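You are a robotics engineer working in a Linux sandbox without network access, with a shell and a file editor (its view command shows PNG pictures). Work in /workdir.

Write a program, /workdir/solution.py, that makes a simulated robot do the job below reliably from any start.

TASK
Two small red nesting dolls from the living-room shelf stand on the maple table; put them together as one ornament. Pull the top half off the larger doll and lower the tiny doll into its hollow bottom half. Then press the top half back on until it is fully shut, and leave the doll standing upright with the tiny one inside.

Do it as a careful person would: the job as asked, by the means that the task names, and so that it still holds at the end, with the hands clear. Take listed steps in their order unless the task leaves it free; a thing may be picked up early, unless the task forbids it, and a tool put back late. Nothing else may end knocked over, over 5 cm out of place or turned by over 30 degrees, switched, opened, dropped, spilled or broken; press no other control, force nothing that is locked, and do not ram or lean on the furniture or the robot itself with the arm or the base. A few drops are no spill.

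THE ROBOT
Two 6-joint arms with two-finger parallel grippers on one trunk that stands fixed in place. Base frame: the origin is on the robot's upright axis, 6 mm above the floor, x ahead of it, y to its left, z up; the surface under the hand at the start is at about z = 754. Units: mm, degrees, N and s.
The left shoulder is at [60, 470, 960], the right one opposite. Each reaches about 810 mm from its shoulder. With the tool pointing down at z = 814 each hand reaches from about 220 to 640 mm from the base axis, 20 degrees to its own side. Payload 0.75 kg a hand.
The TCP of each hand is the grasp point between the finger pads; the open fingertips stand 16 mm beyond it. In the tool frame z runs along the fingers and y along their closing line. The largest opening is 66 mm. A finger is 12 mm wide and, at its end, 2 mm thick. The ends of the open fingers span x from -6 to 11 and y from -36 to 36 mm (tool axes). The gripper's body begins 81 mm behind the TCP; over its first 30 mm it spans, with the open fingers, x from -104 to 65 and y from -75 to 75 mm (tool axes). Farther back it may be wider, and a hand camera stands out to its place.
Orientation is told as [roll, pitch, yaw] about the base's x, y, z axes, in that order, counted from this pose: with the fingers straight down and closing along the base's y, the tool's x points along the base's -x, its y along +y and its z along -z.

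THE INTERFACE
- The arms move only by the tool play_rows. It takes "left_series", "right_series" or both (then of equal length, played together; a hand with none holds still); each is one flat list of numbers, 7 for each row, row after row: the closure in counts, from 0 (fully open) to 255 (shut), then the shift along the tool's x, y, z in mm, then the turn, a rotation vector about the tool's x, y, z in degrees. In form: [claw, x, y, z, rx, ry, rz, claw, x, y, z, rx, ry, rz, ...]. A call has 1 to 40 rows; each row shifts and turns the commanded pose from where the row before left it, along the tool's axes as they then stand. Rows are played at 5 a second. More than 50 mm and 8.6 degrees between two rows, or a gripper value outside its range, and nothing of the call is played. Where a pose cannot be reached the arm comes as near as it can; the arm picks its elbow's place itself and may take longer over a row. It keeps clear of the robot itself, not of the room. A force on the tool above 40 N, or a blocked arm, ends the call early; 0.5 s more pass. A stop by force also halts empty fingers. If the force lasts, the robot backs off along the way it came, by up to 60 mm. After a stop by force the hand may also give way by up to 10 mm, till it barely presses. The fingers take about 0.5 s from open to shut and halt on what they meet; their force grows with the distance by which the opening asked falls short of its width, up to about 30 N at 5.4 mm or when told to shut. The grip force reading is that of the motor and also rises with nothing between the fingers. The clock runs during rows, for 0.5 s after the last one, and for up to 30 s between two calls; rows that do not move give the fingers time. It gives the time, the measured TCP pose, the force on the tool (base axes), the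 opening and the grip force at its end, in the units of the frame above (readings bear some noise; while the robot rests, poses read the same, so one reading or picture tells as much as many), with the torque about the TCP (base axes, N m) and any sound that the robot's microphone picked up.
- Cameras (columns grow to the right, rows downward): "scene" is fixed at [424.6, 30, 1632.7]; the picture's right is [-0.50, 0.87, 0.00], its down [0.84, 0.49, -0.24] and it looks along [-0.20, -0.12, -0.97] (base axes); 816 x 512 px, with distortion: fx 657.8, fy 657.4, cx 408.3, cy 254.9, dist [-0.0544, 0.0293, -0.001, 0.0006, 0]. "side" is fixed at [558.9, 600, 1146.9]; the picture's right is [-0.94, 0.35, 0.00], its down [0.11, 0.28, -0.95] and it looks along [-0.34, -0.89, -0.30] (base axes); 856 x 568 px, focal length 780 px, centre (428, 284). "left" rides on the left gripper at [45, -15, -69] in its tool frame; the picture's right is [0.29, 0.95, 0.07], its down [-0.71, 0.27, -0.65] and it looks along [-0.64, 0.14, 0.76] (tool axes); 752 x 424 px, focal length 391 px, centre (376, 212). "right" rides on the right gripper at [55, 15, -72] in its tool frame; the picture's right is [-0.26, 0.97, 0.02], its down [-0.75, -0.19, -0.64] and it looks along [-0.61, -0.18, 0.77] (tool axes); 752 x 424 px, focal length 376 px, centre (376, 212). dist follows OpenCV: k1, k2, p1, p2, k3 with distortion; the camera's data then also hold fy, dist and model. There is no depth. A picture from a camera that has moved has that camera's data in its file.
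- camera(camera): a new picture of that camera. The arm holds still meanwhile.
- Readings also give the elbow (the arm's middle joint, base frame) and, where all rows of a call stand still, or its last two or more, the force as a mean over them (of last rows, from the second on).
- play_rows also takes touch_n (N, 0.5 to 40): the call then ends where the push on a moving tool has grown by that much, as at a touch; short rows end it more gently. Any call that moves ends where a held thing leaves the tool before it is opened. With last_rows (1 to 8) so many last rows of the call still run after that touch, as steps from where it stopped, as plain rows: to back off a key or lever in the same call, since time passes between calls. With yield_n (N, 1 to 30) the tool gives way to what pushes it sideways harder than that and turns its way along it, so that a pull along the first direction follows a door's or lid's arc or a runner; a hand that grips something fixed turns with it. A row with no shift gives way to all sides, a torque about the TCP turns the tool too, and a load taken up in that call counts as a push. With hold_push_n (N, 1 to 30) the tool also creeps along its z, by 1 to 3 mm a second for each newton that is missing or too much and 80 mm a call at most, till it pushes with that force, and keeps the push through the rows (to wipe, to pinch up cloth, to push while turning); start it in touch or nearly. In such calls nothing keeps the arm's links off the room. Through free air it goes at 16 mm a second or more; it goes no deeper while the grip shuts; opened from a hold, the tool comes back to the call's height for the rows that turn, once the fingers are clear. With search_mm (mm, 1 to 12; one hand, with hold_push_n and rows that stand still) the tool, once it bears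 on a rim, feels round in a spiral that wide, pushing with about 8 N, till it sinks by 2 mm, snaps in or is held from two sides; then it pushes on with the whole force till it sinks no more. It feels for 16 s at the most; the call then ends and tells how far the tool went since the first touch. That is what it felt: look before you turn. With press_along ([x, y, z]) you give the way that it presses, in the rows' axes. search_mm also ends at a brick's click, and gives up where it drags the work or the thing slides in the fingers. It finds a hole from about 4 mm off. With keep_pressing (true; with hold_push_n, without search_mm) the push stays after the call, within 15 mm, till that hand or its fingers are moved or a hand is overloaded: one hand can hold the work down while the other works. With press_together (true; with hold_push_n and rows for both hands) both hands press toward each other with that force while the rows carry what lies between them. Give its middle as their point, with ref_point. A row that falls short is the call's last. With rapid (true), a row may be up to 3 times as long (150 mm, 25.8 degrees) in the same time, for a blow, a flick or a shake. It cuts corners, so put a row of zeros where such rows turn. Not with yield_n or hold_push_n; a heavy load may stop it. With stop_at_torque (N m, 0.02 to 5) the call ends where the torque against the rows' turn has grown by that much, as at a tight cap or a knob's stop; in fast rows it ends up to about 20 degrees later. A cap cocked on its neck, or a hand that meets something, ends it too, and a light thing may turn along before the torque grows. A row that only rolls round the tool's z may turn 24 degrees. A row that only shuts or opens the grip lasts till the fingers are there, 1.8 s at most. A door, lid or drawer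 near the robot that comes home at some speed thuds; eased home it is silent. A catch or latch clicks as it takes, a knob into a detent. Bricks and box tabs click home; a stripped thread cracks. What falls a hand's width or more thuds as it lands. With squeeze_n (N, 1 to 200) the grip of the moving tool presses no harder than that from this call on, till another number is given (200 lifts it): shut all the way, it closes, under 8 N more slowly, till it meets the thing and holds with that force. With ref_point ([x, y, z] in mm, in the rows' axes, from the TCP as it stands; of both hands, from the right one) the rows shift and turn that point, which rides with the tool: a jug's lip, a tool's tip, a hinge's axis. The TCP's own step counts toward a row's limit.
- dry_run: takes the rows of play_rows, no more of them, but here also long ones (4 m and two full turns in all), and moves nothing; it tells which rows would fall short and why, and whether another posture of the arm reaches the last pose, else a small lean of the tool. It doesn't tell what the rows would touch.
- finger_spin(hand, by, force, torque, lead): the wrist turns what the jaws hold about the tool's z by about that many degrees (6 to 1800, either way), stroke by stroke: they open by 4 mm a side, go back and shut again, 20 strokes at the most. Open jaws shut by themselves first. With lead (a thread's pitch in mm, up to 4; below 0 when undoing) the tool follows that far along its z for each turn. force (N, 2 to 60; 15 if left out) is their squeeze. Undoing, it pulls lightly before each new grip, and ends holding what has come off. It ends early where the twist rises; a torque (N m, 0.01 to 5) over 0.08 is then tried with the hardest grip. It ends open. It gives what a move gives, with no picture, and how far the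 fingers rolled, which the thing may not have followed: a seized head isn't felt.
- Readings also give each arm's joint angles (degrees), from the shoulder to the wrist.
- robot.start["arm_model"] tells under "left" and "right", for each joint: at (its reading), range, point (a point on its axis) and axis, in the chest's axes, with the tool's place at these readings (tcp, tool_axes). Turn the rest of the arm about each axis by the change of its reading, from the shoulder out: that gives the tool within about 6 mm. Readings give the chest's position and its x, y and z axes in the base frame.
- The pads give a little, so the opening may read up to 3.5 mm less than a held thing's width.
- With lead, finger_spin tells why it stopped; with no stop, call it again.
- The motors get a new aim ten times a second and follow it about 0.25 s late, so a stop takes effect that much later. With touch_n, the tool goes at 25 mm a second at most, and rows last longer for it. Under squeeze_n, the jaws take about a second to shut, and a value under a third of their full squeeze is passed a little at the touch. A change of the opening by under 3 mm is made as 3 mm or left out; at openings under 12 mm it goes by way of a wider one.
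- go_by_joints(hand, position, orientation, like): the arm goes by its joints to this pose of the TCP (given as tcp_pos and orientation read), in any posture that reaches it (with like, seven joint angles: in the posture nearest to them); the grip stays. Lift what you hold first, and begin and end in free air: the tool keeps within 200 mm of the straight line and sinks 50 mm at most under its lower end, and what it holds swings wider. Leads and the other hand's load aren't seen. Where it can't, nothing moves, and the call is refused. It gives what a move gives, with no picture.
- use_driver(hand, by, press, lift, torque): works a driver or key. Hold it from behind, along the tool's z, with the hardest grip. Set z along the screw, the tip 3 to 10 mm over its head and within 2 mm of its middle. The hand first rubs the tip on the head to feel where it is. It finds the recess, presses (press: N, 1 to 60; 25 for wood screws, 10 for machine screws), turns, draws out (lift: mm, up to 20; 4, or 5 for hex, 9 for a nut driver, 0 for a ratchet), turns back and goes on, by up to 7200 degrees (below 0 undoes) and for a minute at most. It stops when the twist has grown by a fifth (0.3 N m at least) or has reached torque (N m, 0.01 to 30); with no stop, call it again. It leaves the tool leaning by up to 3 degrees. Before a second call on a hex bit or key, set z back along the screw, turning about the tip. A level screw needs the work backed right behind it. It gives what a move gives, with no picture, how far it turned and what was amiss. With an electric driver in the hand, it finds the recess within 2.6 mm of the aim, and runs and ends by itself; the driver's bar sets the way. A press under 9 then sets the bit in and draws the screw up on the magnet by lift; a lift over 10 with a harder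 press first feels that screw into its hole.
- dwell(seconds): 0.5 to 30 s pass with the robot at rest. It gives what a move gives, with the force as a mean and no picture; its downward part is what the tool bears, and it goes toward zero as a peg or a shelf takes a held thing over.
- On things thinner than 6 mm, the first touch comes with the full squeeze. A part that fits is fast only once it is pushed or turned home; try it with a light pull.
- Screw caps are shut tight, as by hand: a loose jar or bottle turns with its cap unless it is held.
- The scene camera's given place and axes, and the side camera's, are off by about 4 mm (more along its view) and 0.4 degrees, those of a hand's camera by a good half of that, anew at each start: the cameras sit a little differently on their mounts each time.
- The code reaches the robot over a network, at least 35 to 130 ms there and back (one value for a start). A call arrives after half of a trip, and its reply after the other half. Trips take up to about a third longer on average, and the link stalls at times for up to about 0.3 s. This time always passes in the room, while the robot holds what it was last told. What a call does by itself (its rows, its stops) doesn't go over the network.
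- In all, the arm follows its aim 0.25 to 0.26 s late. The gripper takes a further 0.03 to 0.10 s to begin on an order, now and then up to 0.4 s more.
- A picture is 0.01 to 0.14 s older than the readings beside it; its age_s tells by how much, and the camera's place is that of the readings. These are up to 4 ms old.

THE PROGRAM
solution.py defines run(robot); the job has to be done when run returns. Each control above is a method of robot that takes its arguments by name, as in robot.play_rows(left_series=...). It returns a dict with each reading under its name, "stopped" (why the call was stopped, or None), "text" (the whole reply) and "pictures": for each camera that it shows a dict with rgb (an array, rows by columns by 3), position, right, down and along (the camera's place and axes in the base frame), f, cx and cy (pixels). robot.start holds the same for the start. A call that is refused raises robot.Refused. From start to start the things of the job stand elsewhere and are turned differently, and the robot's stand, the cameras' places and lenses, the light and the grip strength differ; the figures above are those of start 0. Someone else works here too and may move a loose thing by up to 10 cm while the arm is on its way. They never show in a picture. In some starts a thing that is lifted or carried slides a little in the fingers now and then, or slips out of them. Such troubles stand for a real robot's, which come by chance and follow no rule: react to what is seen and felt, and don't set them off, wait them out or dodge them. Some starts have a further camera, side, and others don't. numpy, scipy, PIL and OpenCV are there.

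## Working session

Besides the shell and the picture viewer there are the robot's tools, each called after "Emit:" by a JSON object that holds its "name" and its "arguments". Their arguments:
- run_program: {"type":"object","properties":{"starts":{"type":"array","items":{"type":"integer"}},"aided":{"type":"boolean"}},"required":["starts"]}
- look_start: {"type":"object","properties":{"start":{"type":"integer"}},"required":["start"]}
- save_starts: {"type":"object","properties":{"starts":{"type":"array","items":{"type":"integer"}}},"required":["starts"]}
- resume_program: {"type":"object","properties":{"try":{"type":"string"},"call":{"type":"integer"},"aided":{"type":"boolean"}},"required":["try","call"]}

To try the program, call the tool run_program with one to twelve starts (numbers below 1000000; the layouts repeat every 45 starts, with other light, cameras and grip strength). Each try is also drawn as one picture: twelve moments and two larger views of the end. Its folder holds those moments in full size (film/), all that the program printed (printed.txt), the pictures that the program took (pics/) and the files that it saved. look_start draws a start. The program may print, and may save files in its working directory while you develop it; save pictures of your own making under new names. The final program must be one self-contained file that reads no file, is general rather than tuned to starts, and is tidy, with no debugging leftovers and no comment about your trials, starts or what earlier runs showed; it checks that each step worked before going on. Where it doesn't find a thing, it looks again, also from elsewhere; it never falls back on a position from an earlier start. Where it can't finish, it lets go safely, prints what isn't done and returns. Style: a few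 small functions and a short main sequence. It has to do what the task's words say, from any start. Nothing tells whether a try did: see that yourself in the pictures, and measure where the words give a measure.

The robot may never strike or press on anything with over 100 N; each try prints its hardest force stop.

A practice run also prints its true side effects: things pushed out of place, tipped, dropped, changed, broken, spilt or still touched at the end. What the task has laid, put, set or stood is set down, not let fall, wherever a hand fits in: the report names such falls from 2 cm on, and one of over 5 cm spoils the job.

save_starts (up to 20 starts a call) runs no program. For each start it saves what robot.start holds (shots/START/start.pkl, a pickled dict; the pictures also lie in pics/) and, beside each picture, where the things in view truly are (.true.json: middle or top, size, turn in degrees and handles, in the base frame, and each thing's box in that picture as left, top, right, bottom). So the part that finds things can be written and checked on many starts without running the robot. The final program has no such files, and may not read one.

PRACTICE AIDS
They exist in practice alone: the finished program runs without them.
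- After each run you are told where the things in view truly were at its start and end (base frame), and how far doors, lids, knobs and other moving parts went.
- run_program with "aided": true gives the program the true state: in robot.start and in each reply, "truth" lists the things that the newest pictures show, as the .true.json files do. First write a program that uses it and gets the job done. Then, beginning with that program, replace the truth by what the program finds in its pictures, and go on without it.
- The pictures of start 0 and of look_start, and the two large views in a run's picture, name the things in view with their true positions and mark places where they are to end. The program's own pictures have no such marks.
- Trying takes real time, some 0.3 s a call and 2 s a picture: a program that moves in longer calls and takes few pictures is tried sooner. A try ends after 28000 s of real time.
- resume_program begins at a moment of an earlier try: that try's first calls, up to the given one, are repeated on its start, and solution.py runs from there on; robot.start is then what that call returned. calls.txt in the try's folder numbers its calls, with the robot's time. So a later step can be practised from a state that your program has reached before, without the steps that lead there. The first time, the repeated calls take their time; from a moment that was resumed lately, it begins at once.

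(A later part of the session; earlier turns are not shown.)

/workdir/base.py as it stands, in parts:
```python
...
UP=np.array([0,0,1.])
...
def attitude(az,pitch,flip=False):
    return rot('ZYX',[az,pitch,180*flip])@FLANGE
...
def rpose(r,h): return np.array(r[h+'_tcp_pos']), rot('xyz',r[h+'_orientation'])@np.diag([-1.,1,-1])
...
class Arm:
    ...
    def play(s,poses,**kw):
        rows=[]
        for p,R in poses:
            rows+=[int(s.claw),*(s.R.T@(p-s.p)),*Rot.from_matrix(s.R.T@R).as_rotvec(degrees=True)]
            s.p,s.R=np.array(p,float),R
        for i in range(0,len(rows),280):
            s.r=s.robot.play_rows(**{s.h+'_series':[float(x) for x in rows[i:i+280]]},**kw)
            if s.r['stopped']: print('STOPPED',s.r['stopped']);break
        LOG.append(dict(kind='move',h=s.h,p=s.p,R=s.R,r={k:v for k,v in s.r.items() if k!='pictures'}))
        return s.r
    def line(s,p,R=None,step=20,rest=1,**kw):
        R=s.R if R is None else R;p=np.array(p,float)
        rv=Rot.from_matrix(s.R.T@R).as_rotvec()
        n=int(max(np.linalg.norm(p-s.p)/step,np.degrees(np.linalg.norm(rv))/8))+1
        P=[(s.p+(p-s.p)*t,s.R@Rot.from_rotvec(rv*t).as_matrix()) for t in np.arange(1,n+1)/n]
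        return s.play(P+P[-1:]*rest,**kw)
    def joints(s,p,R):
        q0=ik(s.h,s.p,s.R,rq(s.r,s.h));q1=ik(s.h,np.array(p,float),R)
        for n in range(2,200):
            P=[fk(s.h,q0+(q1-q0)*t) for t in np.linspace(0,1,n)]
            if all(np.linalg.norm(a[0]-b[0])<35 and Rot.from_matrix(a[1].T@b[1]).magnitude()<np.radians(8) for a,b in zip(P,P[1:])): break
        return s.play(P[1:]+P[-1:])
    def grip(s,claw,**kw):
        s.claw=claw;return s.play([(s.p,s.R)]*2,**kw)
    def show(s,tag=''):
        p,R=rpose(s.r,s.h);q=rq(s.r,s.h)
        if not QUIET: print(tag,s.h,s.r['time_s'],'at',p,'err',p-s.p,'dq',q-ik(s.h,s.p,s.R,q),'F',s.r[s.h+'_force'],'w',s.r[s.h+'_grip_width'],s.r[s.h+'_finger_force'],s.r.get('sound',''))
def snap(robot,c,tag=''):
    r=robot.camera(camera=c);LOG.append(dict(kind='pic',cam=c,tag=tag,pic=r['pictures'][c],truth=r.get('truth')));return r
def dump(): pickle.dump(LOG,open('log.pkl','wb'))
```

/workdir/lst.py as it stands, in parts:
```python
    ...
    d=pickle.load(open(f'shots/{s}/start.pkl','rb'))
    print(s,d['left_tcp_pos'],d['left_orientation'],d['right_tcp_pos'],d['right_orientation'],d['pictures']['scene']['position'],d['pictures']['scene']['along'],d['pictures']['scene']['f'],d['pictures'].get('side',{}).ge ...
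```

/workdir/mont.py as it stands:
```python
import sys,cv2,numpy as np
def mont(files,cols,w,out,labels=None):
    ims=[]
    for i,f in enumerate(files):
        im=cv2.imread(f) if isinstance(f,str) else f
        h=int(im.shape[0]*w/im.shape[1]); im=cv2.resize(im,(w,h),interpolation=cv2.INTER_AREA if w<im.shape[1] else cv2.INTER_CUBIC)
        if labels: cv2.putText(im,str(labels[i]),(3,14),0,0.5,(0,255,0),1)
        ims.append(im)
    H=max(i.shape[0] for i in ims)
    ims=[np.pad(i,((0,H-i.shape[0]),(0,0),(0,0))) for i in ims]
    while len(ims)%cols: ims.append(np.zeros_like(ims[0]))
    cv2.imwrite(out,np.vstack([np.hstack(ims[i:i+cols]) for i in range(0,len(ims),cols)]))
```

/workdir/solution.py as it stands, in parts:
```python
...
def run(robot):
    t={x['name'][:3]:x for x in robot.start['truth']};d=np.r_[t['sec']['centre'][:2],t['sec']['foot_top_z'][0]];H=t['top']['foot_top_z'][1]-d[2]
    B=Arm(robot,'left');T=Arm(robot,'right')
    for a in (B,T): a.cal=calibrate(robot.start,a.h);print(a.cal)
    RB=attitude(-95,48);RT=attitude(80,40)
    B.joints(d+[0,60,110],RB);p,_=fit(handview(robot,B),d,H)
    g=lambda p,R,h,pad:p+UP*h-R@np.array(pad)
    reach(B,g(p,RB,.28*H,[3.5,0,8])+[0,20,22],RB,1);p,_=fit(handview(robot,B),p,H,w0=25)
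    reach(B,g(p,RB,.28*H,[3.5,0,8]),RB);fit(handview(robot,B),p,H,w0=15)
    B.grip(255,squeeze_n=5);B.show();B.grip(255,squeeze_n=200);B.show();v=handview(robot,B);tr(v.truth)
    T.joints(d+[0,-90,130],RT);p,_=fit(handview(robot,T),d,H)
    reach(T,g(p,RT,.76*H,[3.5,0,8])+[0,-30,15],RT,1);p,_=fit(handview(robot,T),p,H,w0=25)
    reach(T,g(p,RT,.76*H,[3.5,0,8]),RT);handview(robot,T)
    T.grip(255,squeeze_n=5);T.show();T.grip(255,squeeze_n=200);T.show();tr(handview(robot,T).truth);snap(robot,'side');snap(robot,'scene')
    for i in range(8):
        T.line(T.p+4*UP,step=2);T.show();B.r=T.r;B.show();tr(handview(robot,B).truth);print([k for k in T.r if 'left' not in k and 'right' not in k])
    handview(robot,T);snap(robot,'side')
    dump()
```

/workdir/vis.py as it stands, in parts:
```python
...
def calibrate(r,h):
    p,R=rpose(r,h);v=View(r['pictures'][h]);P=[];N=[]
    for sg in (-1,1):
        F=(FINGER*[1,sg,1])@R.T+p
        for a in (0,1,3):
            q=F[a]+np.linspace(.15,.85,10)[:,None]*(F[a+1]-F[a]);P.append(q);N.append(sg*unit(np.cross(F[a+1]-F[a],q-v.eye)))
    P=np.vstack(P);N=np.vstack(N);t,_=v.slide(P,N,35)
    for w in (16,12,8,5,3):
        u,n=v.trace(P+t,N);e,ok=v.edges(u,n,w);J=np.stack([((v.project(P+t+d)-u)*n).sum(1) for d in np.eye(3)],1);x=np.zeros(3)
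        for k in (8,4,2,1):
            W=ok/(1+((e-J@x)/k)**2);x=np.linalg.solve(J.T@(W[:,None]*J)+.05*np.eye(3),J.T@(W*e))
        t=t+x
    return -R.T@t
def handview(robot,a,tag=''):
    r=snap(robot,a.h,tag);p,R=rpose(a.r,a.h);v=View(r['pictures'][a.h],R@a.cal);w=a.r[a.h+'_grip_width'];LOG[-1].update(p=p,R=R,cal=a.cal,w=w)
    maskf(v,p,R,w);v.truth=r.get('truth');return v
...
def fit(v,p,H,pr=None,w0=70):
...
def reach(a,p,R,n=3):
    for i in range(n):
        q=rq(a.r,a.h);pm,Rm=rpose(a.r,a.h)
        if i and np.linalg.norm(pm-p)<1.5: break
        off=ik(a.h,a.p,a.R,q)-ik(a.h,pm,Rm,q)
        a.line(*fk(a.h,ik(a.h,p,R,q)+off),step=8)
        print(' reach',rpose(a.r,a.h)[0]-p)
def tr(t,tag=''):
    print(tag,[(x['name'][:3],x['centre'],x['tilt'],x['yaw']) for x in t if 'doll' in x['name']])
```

```bash
cd /workdir; grep -v "^\['st" runs/007_start0/printed.txt | head -30 | cut -c1-200; cat > show.py <<'E'
import sys,glob,pickle
from mont import *
run=sorted(glob.glob('runs/*'+sys.argv[1]+'*/'))[-1]
F=sorted(glob.glob(run+'pics/*.png'));F=[f for f in F if '/000_' not in f]
if len(sys.argv)>2: F=eval(sys.argv[2])
cols=int(sys.argv[3]) if len(sys.argv)>3 else 3
mont(F,cols,1500//cols,'pics/m.png',[f.split('/')[-1] for f in F])
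E
python3 show.py 007 'F[:12]'
```

```text
[ 3.12  3.88 -0.9 ]
[-2.36 -0.31  3.86]
fit [478.23  -2.65 755.68] [0.03 1.44 0.02] 0.42 50 51
 reach [-1.27  4.51 -4.69]
fit [481.33  -1.85 755.07] [-1.12  2.6   0.01] 0.67 93 118
 reach [-0.07 -0.79  1.22]
fit [481.47  -0.94 754.92] [-0.81  2.72  0.01] 0.65 95 116
 left 12.6 at [482.4  -1.4 780.8] err [ 1.19 -1.23  4.87] dq [ 0.04 -0.45 -0.02 -0.13 -0.04  0.4 ] F [-5.4, 2.7, 2.7] w 32.5 6.6 
 left 13.5 at [482.4  -1.4 780.8] err [ 1.19 -1.23  4.87] dq [ 0.04 -0.45 -0.02 -0.13 -0.04  0.4 ] F [-5.4, 4.4, 3.5] w 31.9 28.4 
 [('sec', [480.0, -5.0, 769.0], 0, 69.0), ('sma', [337.0, -116.0, 774.0], 0, 68.0), ('top', [480.0, -5.0, 797.0], 0, 69.0)]
fit [458.89  54.06 765.88] [-0.09  0.73  0.  ] 0.39 29 77
 reach [-0.02 -4.54 -3.34]
fit [467.41  51.91 775.12] [-0.22 -0.83  0.02] 0.32 25 59
 reach [ 6.46 -5.59 -0.38]
 reach [ 5.66 -4.59 -1.18]
 reach [ 5.56 -4.09 -1.28]
 right 32.0 at [466.2  48.5 822.9] err [ 11.07 -10.56  -3.1 ] dq [-1.34  0.16 -0.11 -1.24  0.4   0.46] F [-5.4, -16.9, 3.9] w 22.6 3.5 
 right 33.0 at [466.6  48.4 822.9] err [ 11.47 -10.66  -3.1 ] dq [-1.34  0.16 -0.11 -1.24  0.3   0.36] F [2.9, -9.5, 3.4] w 20.8 30.4 
 [('sec', [494.0, 8.0, 769.0], 0, 70.0), ('sma', [337.0, -116.0, 774.0], 0, 68.0), ('top', [494.0, 8.0, 797.0], 0, 70.0)]
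 right 34.5 at [466.7  48.4 822.8] err [ 11.57 -10.66  -7.2 ] dq [-1.34  0.6  -0.12 -0.6   0.1  -0.38] F [-1.5, -12.9, 1.7] w 20.8 30.3 
 left 34.5 at [496.9  12.7 780.9] err [15.69 12.87  4.97] dq [-1.76 -0.45 -0.02 -0.23  0.06 -0.5 ] F [-6.6, 18.0, 5.6] w 31.9 27.8 
 [('sec', [494.0, 9.0, 769.0], 0, 70.0), ('sma', [337.0, -116.0, 774.0], 0, 68.0), ('top', [494.0, 9.0, 797.0], 0, 70.0)]
 right 35.9 at [466.7  48.3 822.9] err [ 11.57 -10.76 -11.1 ] dq [-1.34  1.03 -0.13 -0.06 -0.1  -1.03] F [-1.4, -11.9, -1.5] w 20.8 30.7 
 left 35.9 at [496.9  12.6 780.9] err [15.69 12.77  4.97] dq [-1.76 -0.45 -0.02 -0.13  0.06 -0.5 ] F [-7.7, 17.8, 3.7] w 31.9 28.6 
 [('sec', [494.0, 8.0, 769.0], 0, 70.0), ('sma', [337.0, -116.0, 774.0], 0, 68.0), ('top', [494.0, 8.0, 797.0], 0, 70.0)]
 right 37.4 at [466.5  48.  822.8] err [ 11.37 -11.06 -15.2 ] dq [-1.34  1.36 -0.12  0.08 -0.32 -1.17] F [0.3, -9.1, -5.0] w 20.8 30.0 
 left 37.4 at [496.7  12.1 780.9] err [15.49 12.27  4.97] dq [-1.76 -0.35 -0.02  0.27  0.06 -0.8 ] F [-7.6, 18.1, 3.1] w 31.9 28.3 
 [('sec', [494.0, 8.0, 769.0], 0, 70.0), ('sma', [337.0, -116.0, 774.0], 0, 68.0), ('top', [494.0, 8.0, 797.0], 0, 70.0)]
 right 38.8 at [465.9  47.4 823.4] err [ 10.77 -11.66 -18.6 ] dq [-1.34  1.79 -0.2  -0.08 -0.04 -1.02] F [-4.8, -15.8, -5.3] w 20.8 30.3 
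 left 38.8 at [495.9  11.3 781.4] err [14.69 11.47  5.47] dq [-1.76 -0.35 -0.02  0.57  0.16 -0.6 ] F [-7.2, 18.9, 2.9] w 31.9 28.2 
```

View /workdir/pics/m.png

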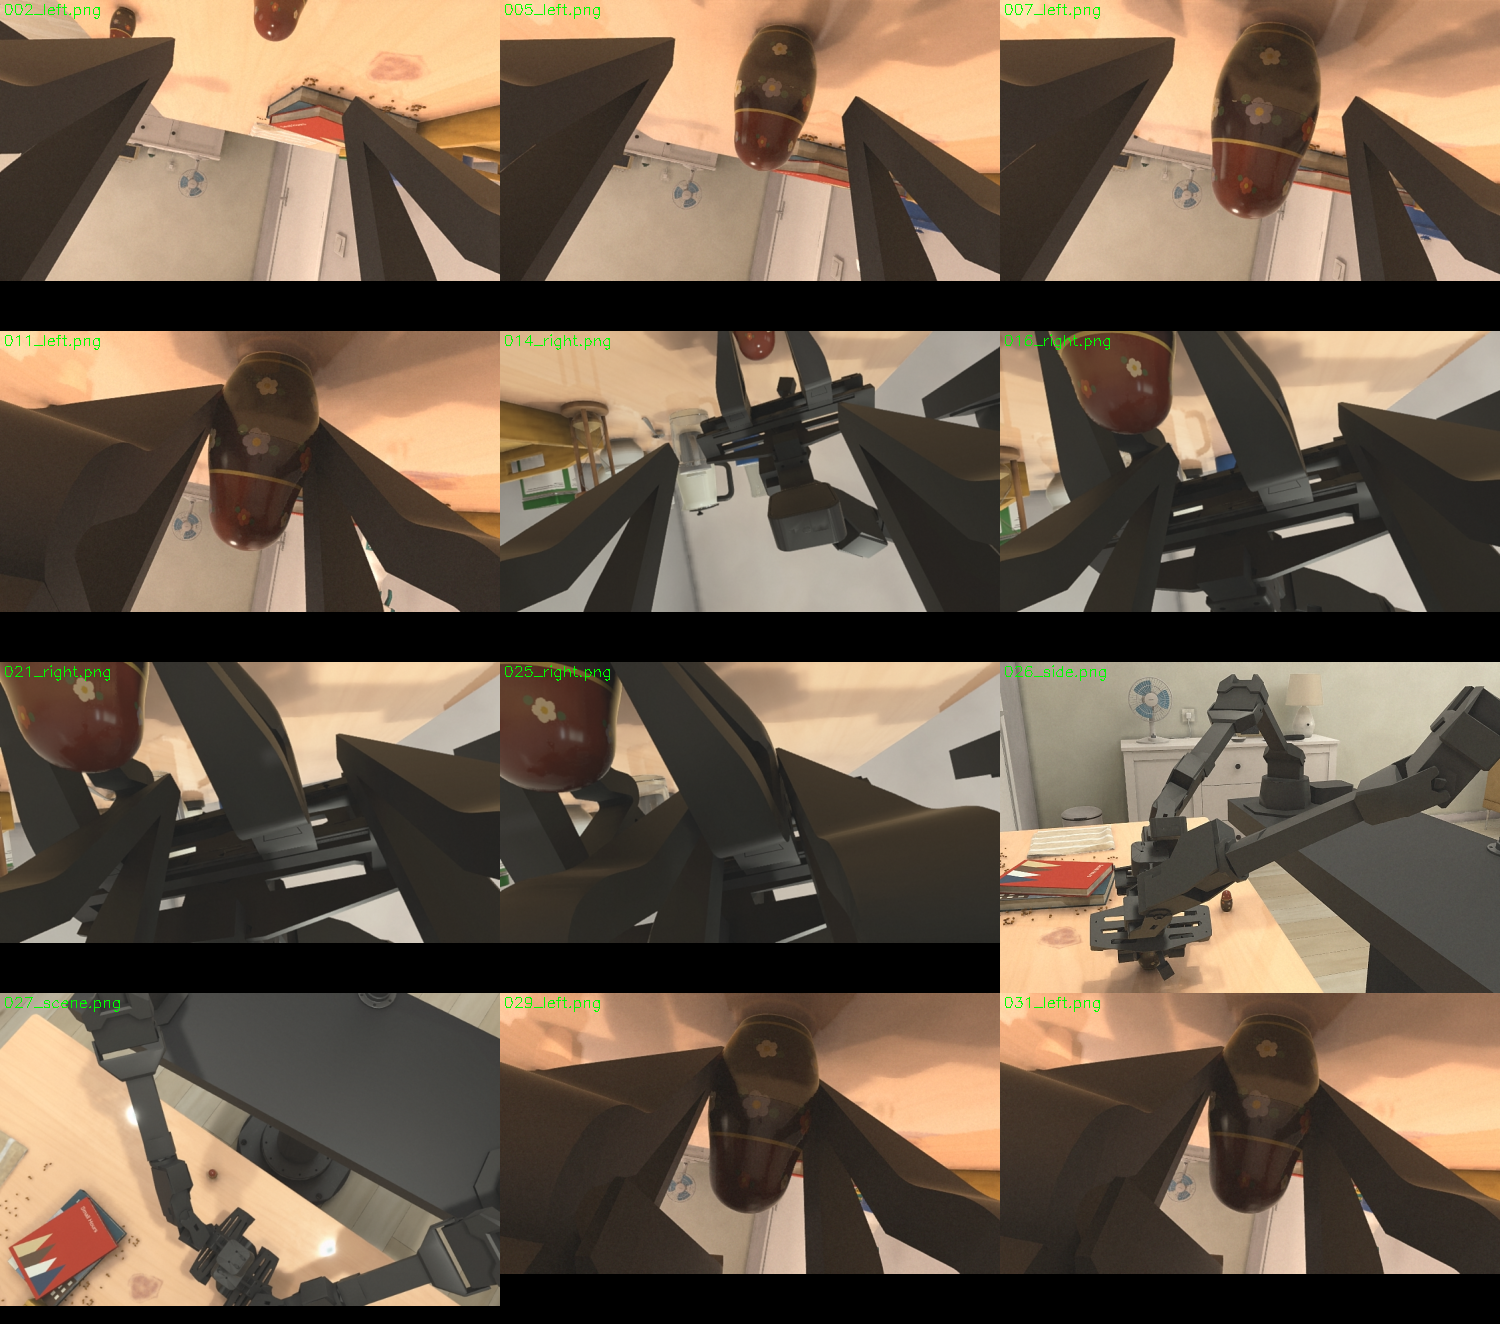

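```bash
cd /workdir; cat > e.py <<'E'
def run(robot):
    t={x['name'][:3]:x for x in robot.start['truth']};d=np.r_[t['sec']['centre'][:2],t['sec']['foot_top_z'][0]];H=t['top']['foot_top_z'][1]-d[2]
    B=Arm(robot,'left');T=Arm(robot,'right')
    for a in (B,T): a.cal=calibrate(robot.start,a.h)
    RB=attitude(-95,48);RT=attitude(80,40)
    g=lambda p,R,h,pad:p+UP*h-R@np.array(pad)
    back=np.array([.3,0,-1.])
    T.joints(g(d,RT,.5*H,-60*back),RT);p,_=fit(handview(robot,T),d,H)
    reach(T,g(p,RT,.76*H,[3.5,0,8])+[0,-20,3],RT,1);pT,_=fit(handview(robot,T),p,H,w0=25)
    T.line(T.p+[-20,-130,60])
    B.joints(g(d,RB,.5*H,-60*back),RB);p,_=fit(handview(robot,B),d,H)
    reach(B,g(p,RB,.28*H,[3.5,0,8])+[0,20,22],RB,1);p,_=fit(handview(robot,B),p,H,w0=25)
    reach(B,g(p,RB,.26*H,[3.5,0,9]),RB);fit(handview(robot,B),p,H,w0=15)
    B.grip(255,squeeze_n=5);B.show();B.grip(255,squeeze_n=200);B.show();v=handview(robot,B);tr(v.truth)
    T.line(g(pT,RT,.76*H,[3.5,0,8])+[0,-20,10])
    reach(T,g(pT,RT,.76*H,[3.5,0,8]),RT);handview(robot,T)
    T.grip(255,squeeze_n=5);T.show();T.grip(255,squeeze_n=200);T.show();tr(handview(robot,T).truth);snap(robot,'side')
    for i in range(14):
        T.line(T.p+5*UP,step=2);T.show();print(T.r['left_tcp_pos'],T.r['left_grip_width'],[(k,T.r[k]) for k in T.r if 'left' not in k and 'right' not in k and k not in ['stopped', 'text', 'time_s', 'chest position', 'chest axes', 'truth', 'pictures']]);t=handview(robot,B).truth;tr(t)
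        t={x['name'][:3]:x for x in t}
        if t['top']['centre'][2]-t['sec']['centre'][2]>40: break
    handview(robot,T);snap(robot,'side')
    print(repr(T.p),repr(B.p))
    dump()
E
sed -i "s/if 'doll' in x\['name'\]/if 'second' in x['name'] or tag=='tiny' and 'doll' in x['name']/" vis.py; cat base.py vis.py e.py > solution.py
```

```text
(no output)
```

Emit:
{"name": "run_program", "arguments": {"starts": [6], "aided": true}}

```text
start 6: the program ran to its end; ended at 54 s after 53 calls; force stops 1, the hardest at 40 N; side effects: nesting doll is still touched; nesting doll/cap is still touched; picture: runs/008_start6/film.png
truly, at the start (base frame, mm): second smallest nesting doll middle [473.0, 72.0, 766.0], turned 84.0 degrees; smallest nesting doll middle [381.0, 7.0, 770.0], turned -143.0 degrees; top of the second smallest nesting doll middle [473.0, 72.0, 793.0], turned 84.0 degrees; poetry book middle [618.0, -256.0, 784.0], turned 119.0 degrees; travel book middle [618.0, -256.0, 763.0], turned 132.0 degrees; tumbler middle [575.0, 430.0, 797.0], turned 47.0 degrees
truly, at the end (base frame, mm): second smallest nesting doll middle [468.0, 69.0, 766.0], turned 74.0 degrees; smallest nesting doll middle [381.0, 7.0, 770.0], turned -143.0 degrees; top of the second smallest nesting doll middle [471.0, 67.0, 795.0], turned 78.0 degrees; tea timer middle [732.0, 273.0, 814.0], turned 88.0 degrees; poetry book middle [618.0, -256.0, 784.0], turned 119.0 degrees; travel book middle [618.0, -256.0, 763.0], turned 132.0 degrees; tumbler middle [575.0, 430.0, 797.0], turned 47.0 degrees; wooden tray middle [908.0, 25.0, 782.0], turned 87.0 degrees
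', [474.0, 73.0, 767.0], 3, 77.0), ('top', [475.0, 72.0, 794.0], 3, 78.0)]
 right 43.9 at [478.   54.8 795.1] err [ 10.58 -13.87 -28.51] dq [-1.3   2.58 -0.22  0.11 -0.74  0.47] F [20.2, 11.0, -14.9] w 39.4 28.7 
[479.7, 73.5, 774.5] 29.2 []
 [('sec', [473.0, 72.0, 767.0], 3, 77.0), ('top', [474.0, 72.0, 794.0], 3, 79.0)]
 right 45.2 at [476.7  53.2 795.7] err [  9.28 -15.47 -32.91] dq [-1.3   2.72  0.26  0.1  -0.83  0.35] F [24.7, 14.9, -16.8] w 39.4 29.0 
[478.3, 71.8, 774.9] 29.2 []
 [('sec', [472.0, 70.0, 767.0], 3, 76.0), ('top', [473.0, 70.0, 794.0], 3, 78.0)]
 right 46.6 at [476.   52.3 795.9] err [  8.58 -16.37 -37.71] dq [-1.4   3.14  0.26 -0.11 -0.73  0.33] F [21.5, 13.0, -18.0] w 39.1 29.1 
[477.6, 71.0, 774.8] 29.2 []
 [('sec', [471.0, 70.0, 767.0], 3, 76.0), ('top', [472.0, 69.0, 794.0], 3, 78.0)]
 right 48.0 at [475.   51.9 795.6] err [  7.58 -16.77 -43.01] dq [-1.3   3.56  0.28  0.09 -0.74  0.22] F [19.2, 11.7, -18.7] w 39.1 29.1 
[476.5, 70.5, 774.6] 29.2 []
 [('sec', [470.0, 69.0, 767.0], 3, 76.0), ('top', [471.0, 69.0, 794.0], 3, 78.0)]
STOPPED stopped in row 4 (right hand): the force on the tool passed its limit at 40 N (the readings are from after the stop) (hand on the other arm); the commanded pose is now the measured one
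 right 49.5 at [473.6  51.3 795.9] err [  6.18 -17.37 -47.71] dq [-1.3   3.96  0.42  0.18 -0.56  0.2 ] F [-10.3, -10.2, 2.3] w 49.0 0.1 
[475.7, 69.9, 774.4] 29.6 [('heard', 'pop'), ('stops so far', '1, the hardest at 40 N')]
 [('sec', [469.0, 69.0, 767.0], 3, 76.0), ('top', [470.0, 68.0, 794.0], 3, 78.0)]
 right 50.9 at [474.6  50.8 796.6] err [  7.18 -17.87 -52.01] dq [-1.4   4.36  0.48  0.76 -1.    0.88] F [3.2, 2.0, -2.5] w 37.7 29.4 
[475.3, 70.5, 774.0] 29.6 [('stops so far', '1, the hardest at 40 N')]
 [('sec', [469.0, 69.0, 766.0], 2, 74.0), ('top', [471.0, 68.0, 795.0], 7, 78.0)]
 right 52.3 at [474.2  50.4 796.8] err [  6.78 -18.27 -56.81] dq [-1.3   4.75  0.46  0.55 -1.14  1.06] F [0.4, 0.5, -5.0] w 37.7 28.7 
[474.9, 70.1, 774.0] 29.2 [('stops so far', '1, the hardest at 40 N')]
 [('sec', [469.0, 69.0, 766.0], 2, 74.0), ('top', [471.0, 68.0, 795.0], 7, 78.0)]
 right 53.7 at [473.8  50.1 796.9] err [  6.38 -18.57 -61.71] dq [-1.3   5.22  0.46  0.63 -1.3   0.84] F [0.1, 0.5, -5.0] w 37.7 29.1 
[474.8, 69.7, 773.9] 29.2 [('stops so far', '1, the hardest at 40 N')]
 [('sec', [468.0, 69.0, 766.0], 2, 74.0), ('top', [471.0, 67.0, 795.0], 8, 78.0)]
array([467.42,  68.67, 858.61]) array([483.5 ,  75.76, 773.83])
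```

```bash
cd /workdir; head -20 runs/008*/printed.txt | cut -c1-200; python3 show.py 008 'F[:2]+F[6:10]+F[-3:]'
```

```text
fit [475.36  68.66 743.73] [-0.74 -3.82  0.02] 0.73 106 118
 reach [ 0.51 -3.34 -3.73]
fit [474.69  68.82 743.81] [-0.56 -4.09  0.08] 0.64 99 120
fit [482.73  71.58 754.59] [-0.75  1.94  0.  ] 0.75 107 116
 reach [-3.17  3.18 -4.61]
fit [480.83  73.03 754.19] [-0.65  1.84  0.01] 0.72 98 118
 reach [-0.02  0.26 -1.4 ]
fit [478.91  74.38 754.23] [0.16 1.89 0.  ] 0.72 101 116
 left 20.4 at [482.1  76.2 776.2] err [-1.4   0.44  2.37] dq [ 0.   -0.43  0.33 -0.12  0.25  0.12] F [-11.0, 6.7, 4.7] w 30.3 3.7 
 left 21.4 at [482.   76.2 776.3] err [-1.5   0.44  2.47] dq [ 0.   -0.43  0.33 -0.12  0.35  0.12] F [-15.6, 8.3, 5.1] w 29.9 27.6 
 [('sec', [475.0, 74.0, 767.0], 1, 80.0), ('top', [476.0, 74.0, 795.0], 1, 80.0)]
 reach [ 3.48 -1.2   1.79]
 reach [ 3.98 -0.9   1.69]
 reach [ 2.98 -1.6  -1.01]
 right 33.1 at [480.6  60.8 793.5] err [13.18 -7.87  4.89] dq [-1.2  -0.33 -0.03  0.02 -0.21 -0.17] F [6.4, -1.9, 4.5] w 46.6 3.5 
 right 34.0 at [482.4  59.5 793.4] err [14.98 -9.17  4.79] dq [-1.4  -0.33 -0.13 -0.18 -0.11  1.23] F [1.9, -6.7, 4.6] w 39.8 29.1 
 [('sec', [478.0, 77.0, 766.0], 2, 78.0), ('top', [478.0, 77.0, 793.0], 2, 78.0)]
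 right 35.5 at [482.4  59.6 793.3] err [14.98 -9.07 -0.31] dq [-1.4   0.27 -0.29  0.49 -0.33  0.56] F [15.3, 5.3, -0.9] w 39.8 28.8 
[483.8, 78.7, 774.1] 29.2 []
 [('sec', [478.0, 77.0, 766.0], 2, 78.0), ('top', [478.0, 77.0, 793.0], 2, 78.0)]
```

View /workdir/pics/m.png

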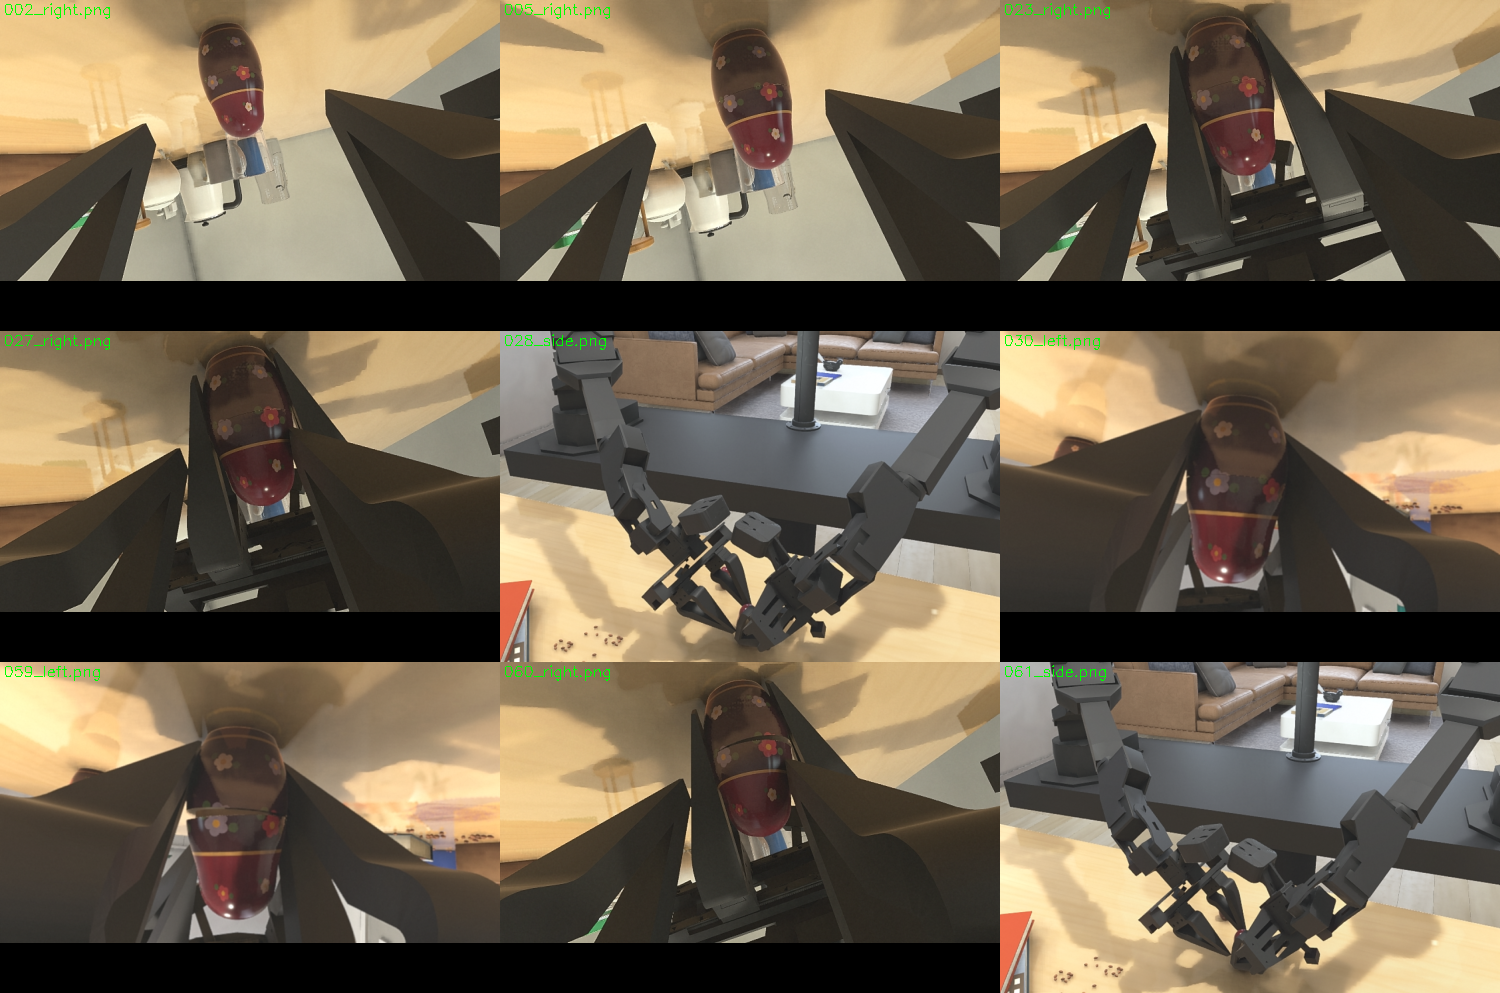

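```bash
cd /workdir; python3 - <<'E'
s=open('base.py').read()
s=s.replace("if s.r['stopped']: print('STOPPED',s.r['stopped']);break","if s.r['stopped']: print('STOPPED',s.r['stopped']);s.p,s.R=rpose(s.r,s.h);break").replace("s.r.get('sound','')","s.r.get('heard','')")
open('base.py','w').write(s)
E
cat > e.py <<'E'
def run(robot):
    t={x['name'][:3]:x for x in robot.start['truth']};d=np.r_[t['sec']['centre'][:2],t['sec']['foot_top_z'][0]];H=t['top']['foot_top_z'][1]-d[2]
    B=Arm(robot,'left',claw=50);T=Arm(robot,'right',claw=80)
    for a in (B,T): a.cal=calibrate(robot.start,a.h)
    RB=attitude(-95,37);RT=attitude(85,48)
    g=lambda p,R,h,pad,D=np.eye(3):(p+D@(UP*h-R@np.array(pad)),D@R)
    back=np.array([.3,0,-1.])
    T.joints(*g(d,RT,.5*H,-60*back));p,D=fit(handview(robot,T),d,H)
    reach(T,*g(p,RT,.76*H,[0,0,30],D),1);pT,DT=fit(handview(robot,T),p,H,w0=25)
    T.line(T.p+[-20,-130,60])
    B.joints(*g(d,RB,.6*H,-60*back));p,D=fit(handview(robot,B),d,H)
    reach(B,*g(p,RB,.28*H,[0,0,40],D),1);p,D=fit(handview(robot,B),p,H,w0=25)
    reach(B,*g(p,RB,.28*H,[4,0,12],D));fit(handview(robot,B),p,H,w0=15)
    B.grip(255,squeeze_n=5);B.show();B.grip(255,squeeze_n=200);B.show();v=handview(robot,B);tr(v.truth)
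    T.line(*g(pT,RT,.76*H,[0,0,35],DT))
    reach(T,*g(pT,RT,.75*H,[4,0,12],DT));handview(robot,T)
    T.grip(255,squeeze_n=5);T.show();T.grip(255,squeeze_n=200);T.show();tr(handview(robot,T).truth);snap(robot,'side')
    for i in range(14):
        T.line(T.p+6*UP,step=2);T.show();print(T.r['left_tcp_pos'],T.r['left_grip_width'],end='');t=handview(robot,B).truth;tr(t)
        t={x['name'][:3]:x for x in t}
        if t['top']['centre'][2]-t['sec']['centre'][2]>40 or T.r['right_grip_width']<10: break
    handview(robot,T);snap(robot,'side')
    print(repr(T.p),repr(B.p))
    dump()
E
cat base.py vis.py e.py > solution.py
```

```text
(no output)
```

Emit:
{"name": "run_program", "arguments": {"starts": [6], "aided": true}}

```text
start 6: the program ran to its end; ended at 37 s after 34 calls; force stops 0; side effects: nesting doll is still touched; nesting doll/cap is still touched; picture: runs/009_start6/film.png
truly, at the start (base frame, mm): second smallest nesting doll middle [473.0, 72.0, 766.0], turned 84.0 degrees; smallest nesting doll middle [381.0, 7.0, 770.0], turned -143.0 degrees; top of the second smallest nesting doll middle [473.0, 72.0, 793.0], turned 84.0 degrees; poetry book middle [618.0, -256.0, 784.0], turned 119.0 degrees; travel book middle [618.0, -256.0, 763.0], turned 132.0 degrees; tumbler middle [575.0, 430.0, 797.0], turned 47.0 degrees
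truly, at the end (base frame, mm): second smallest nesting doll middle [478.0, 74.0, 768.0], turned 93.0 degrees; smallest nesting doll middle [381.0, 7.0, 770.0], turned -143.0 degrees; top of the second smallest nesting doll middle [479.0, 80.0, 794.0], turned 91.0 degrees; tea timer middle [732.0, 273.0, 814.0], turned 88.0 degrees; poetry book middle [618.0, -256.0, 784.0], turned 119.0 degrees; travel book middle [618.0, -256.0, 763.0], turned 132.0 degrees; tumbler middle [575.0, 430.0, 797.0], turned 47.0 degrees; wooden tray middle [908.0, 25.0, 782.0], turned 87.0 degrees
fit [475.35  71.5  745.81] [-0.38 -3.5   0.01] 0.73 105 114
 reach [ 1.75 -1.44 -0.48]
fit [475.74  70.99 746.14] [-0.27 -3.63  0.03] 0.68 103 114
fit [483.65  74.07 753.45] [-0.24  2.44  0.01] 0.7 98 115
 reach [-3.94  2.34 -3.38]
fit [482.89  74.74 753.81] [ 0.17  2.49 -0.01] 0.67 99 116
 reach [ 0.13  2.09 -1.53]
 reach [ 1.03 -0.61  0.27]
fit [480.34  75.36 753.97] [ 0.46  2.55 -0.01] 0.71 92 110
 left 20.4 at [485.2  80.9 779.8] err [-1.61 -0.65  2.36] dq [ 0.05 -0.37  0.38  0.2   0.15 -0.07] F [-17.8, 8.5, 6.3] w 32.3 6.0 
 left 21.3 at [485.1  80.9 779.8] err [-1.71 -0.65  2.36] dq [ 0.05 -0.37  0.38  0.2   0.15 -0.07] F [-17.6, 8.2, 6.0] w 32.0 27.4 
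 [('sec', [476.0, 71.0, 766.0], 0, 85.0), ('top', [476.0, 71.0, 793.0], 0, 85.0)]
 reach [ 1.28 -0.51  0.18]
 right 27.8 at [474.4  64.7 800.7] err [ 3.94 -2.67  4.24] dq [-0.49 -0.35 -0.23 -0.4   0.55  0.31] F [-4.6, -7.7, 5.4] w 27.2 5.7 
 right 28.7 at [474.6  64.7 800.9] err [ 4.14 -2.67  4.44] dq [-0.49 -0.35 -0.23 -0.3   0.55  0.31] F [-6.7, -8.8, 6.7] w 26.5 26.3 
 [('sec', [476.0, 71.0, 766.0], 0, 85.0), ('top', [476.0, 71.0, 793.0], 0, 85.0)]
 right 30.4 at [474.8  64.7 801.1] err [ 4.34 -2.67 -1.36] dq [-0.49  0.29 -0.39  0.09  0.21  0.1 ] F [4.4, 1.3, 2.6] w 26.2 26.1 
[485.1, 80.8, 779.8] 32.0 [('sec', [476.0, 71.0, 766.0], 0, 85.0), ('top', [476.0, 71.0, 793.0], 0, 84.0)]
 right 32.0 at [474.9  64.2 801.9] err [ 4.44 -3.17 -6.56] dq [-0.49  0.82 -0.43 -0.03 -0.15 -0.01] F [4.7, 2.3, -0.6] w 25.5 23.8 
[485.2, 80.9, 779.8] 32.0 [('sec', [476.0, 71.0, 766.0], 0, 85.0), ('top', [476.0, 71.0, 793.0], 0, 84.0)]
 right 33.6 at [474.9  62.6 803.8] err [  4.44  -4.77 -10.66] dq [-0.59  1.23 -0.73 -0.44  0.37  0.07] F [-5.6, -8.9, -0.4] w 23.5 23.6 
[485.4, 81.1, 779.8] 32.0 [('sec', [476.0, 71.0, 766.0], 1, 85.0), ('top', [476.0, 72.0, 793.0], 1, 84.0)]
 right 35.2 at [474.8  62.2 805.1] err [  4.34  -5.17 -15.36] dq [-0.49  1.63 -0.7  -0.65 -0.02  0.55] F [3.5, 2.5, -3.4] w 22.4 26.4 
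[485.5, 81.1, 779.9] 32.0 [('sec', [476.0, 72.0, 766.0], 1, 85.0), ('top', [476.0, 72.0, 793.0], 1, 83.0)]
STOPPED stopped in row 5 (right hand): the held thing left the tool; the commanded pose is now the measured one
 right 37.1 at [475.   63.  815.4] err [0. 0. 0.] dq [ 0.03 -0.01 -0.05 -0.08  0.13 -0.04] F [10.9, 9.8, -0.3] w 0.0 22.9 
[487.3, 82.2, 780.5] 30.9 [('sec', [478.0, 74.0, 768.0], 12, 93.0), ('top', [479.0, 80.0, 794.0], 12, 91.0)]
array([475. ,  63. , 815.4]) array([486.81,  81.55, 777.44])
```

```bash
cd /workdir; head -12 runs/009*/printed.txt | cut -c1-200; python3 show.py 009 'F[4:10]+F[-3:]'
```

```text
fit [475.35  71.5  745.81] [-0.38 -3.5   0.01] 0.73 105 114
 reach [ 1.75 -1.44 -0.48]
fit [475.74  70.99 746.14] [-0.27 -3.63  0.03] 0.68 103 114
fit [483.65  74.07 753.45] [-0.24  2.44  0.01] 0.7 98 115
 reach [-3.94  2.34 -3.38]
fit [482.89  74.74 753.81] [ 0.17  2.49 -0.01] 0.67 99 116
 reach [ 0.13  2.09 -1.53]
 reach [ 1.03 -0.61  0.27]
fit [480.34  75.36 753.97] [ 0.46  2.55 -0.01] 0.71 92 110
 left 20.4 at [485.2  80.9 779.8] err [-1.61 -0.65  2.36] dq [ 0.05 -0.37  0.38  0.2   0.15 -0.07] F [-17.8, 8.5, 6.3] w 32.3 6.0 
 left 21.3 at [485.1  80.9 779.8] err [-1.71 -0.65  2.36] dq [ 0.05 -0.37  0.38  0.2   0.15 -0.07] F [-17.6, 8.2, 6.0] w 32.0 27.4 
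 [('sec', [476.0, 71.0, 766.0], 0, 85.0), ('top', [476.0, 71.0, 793.0], 0, 85.0)]
```

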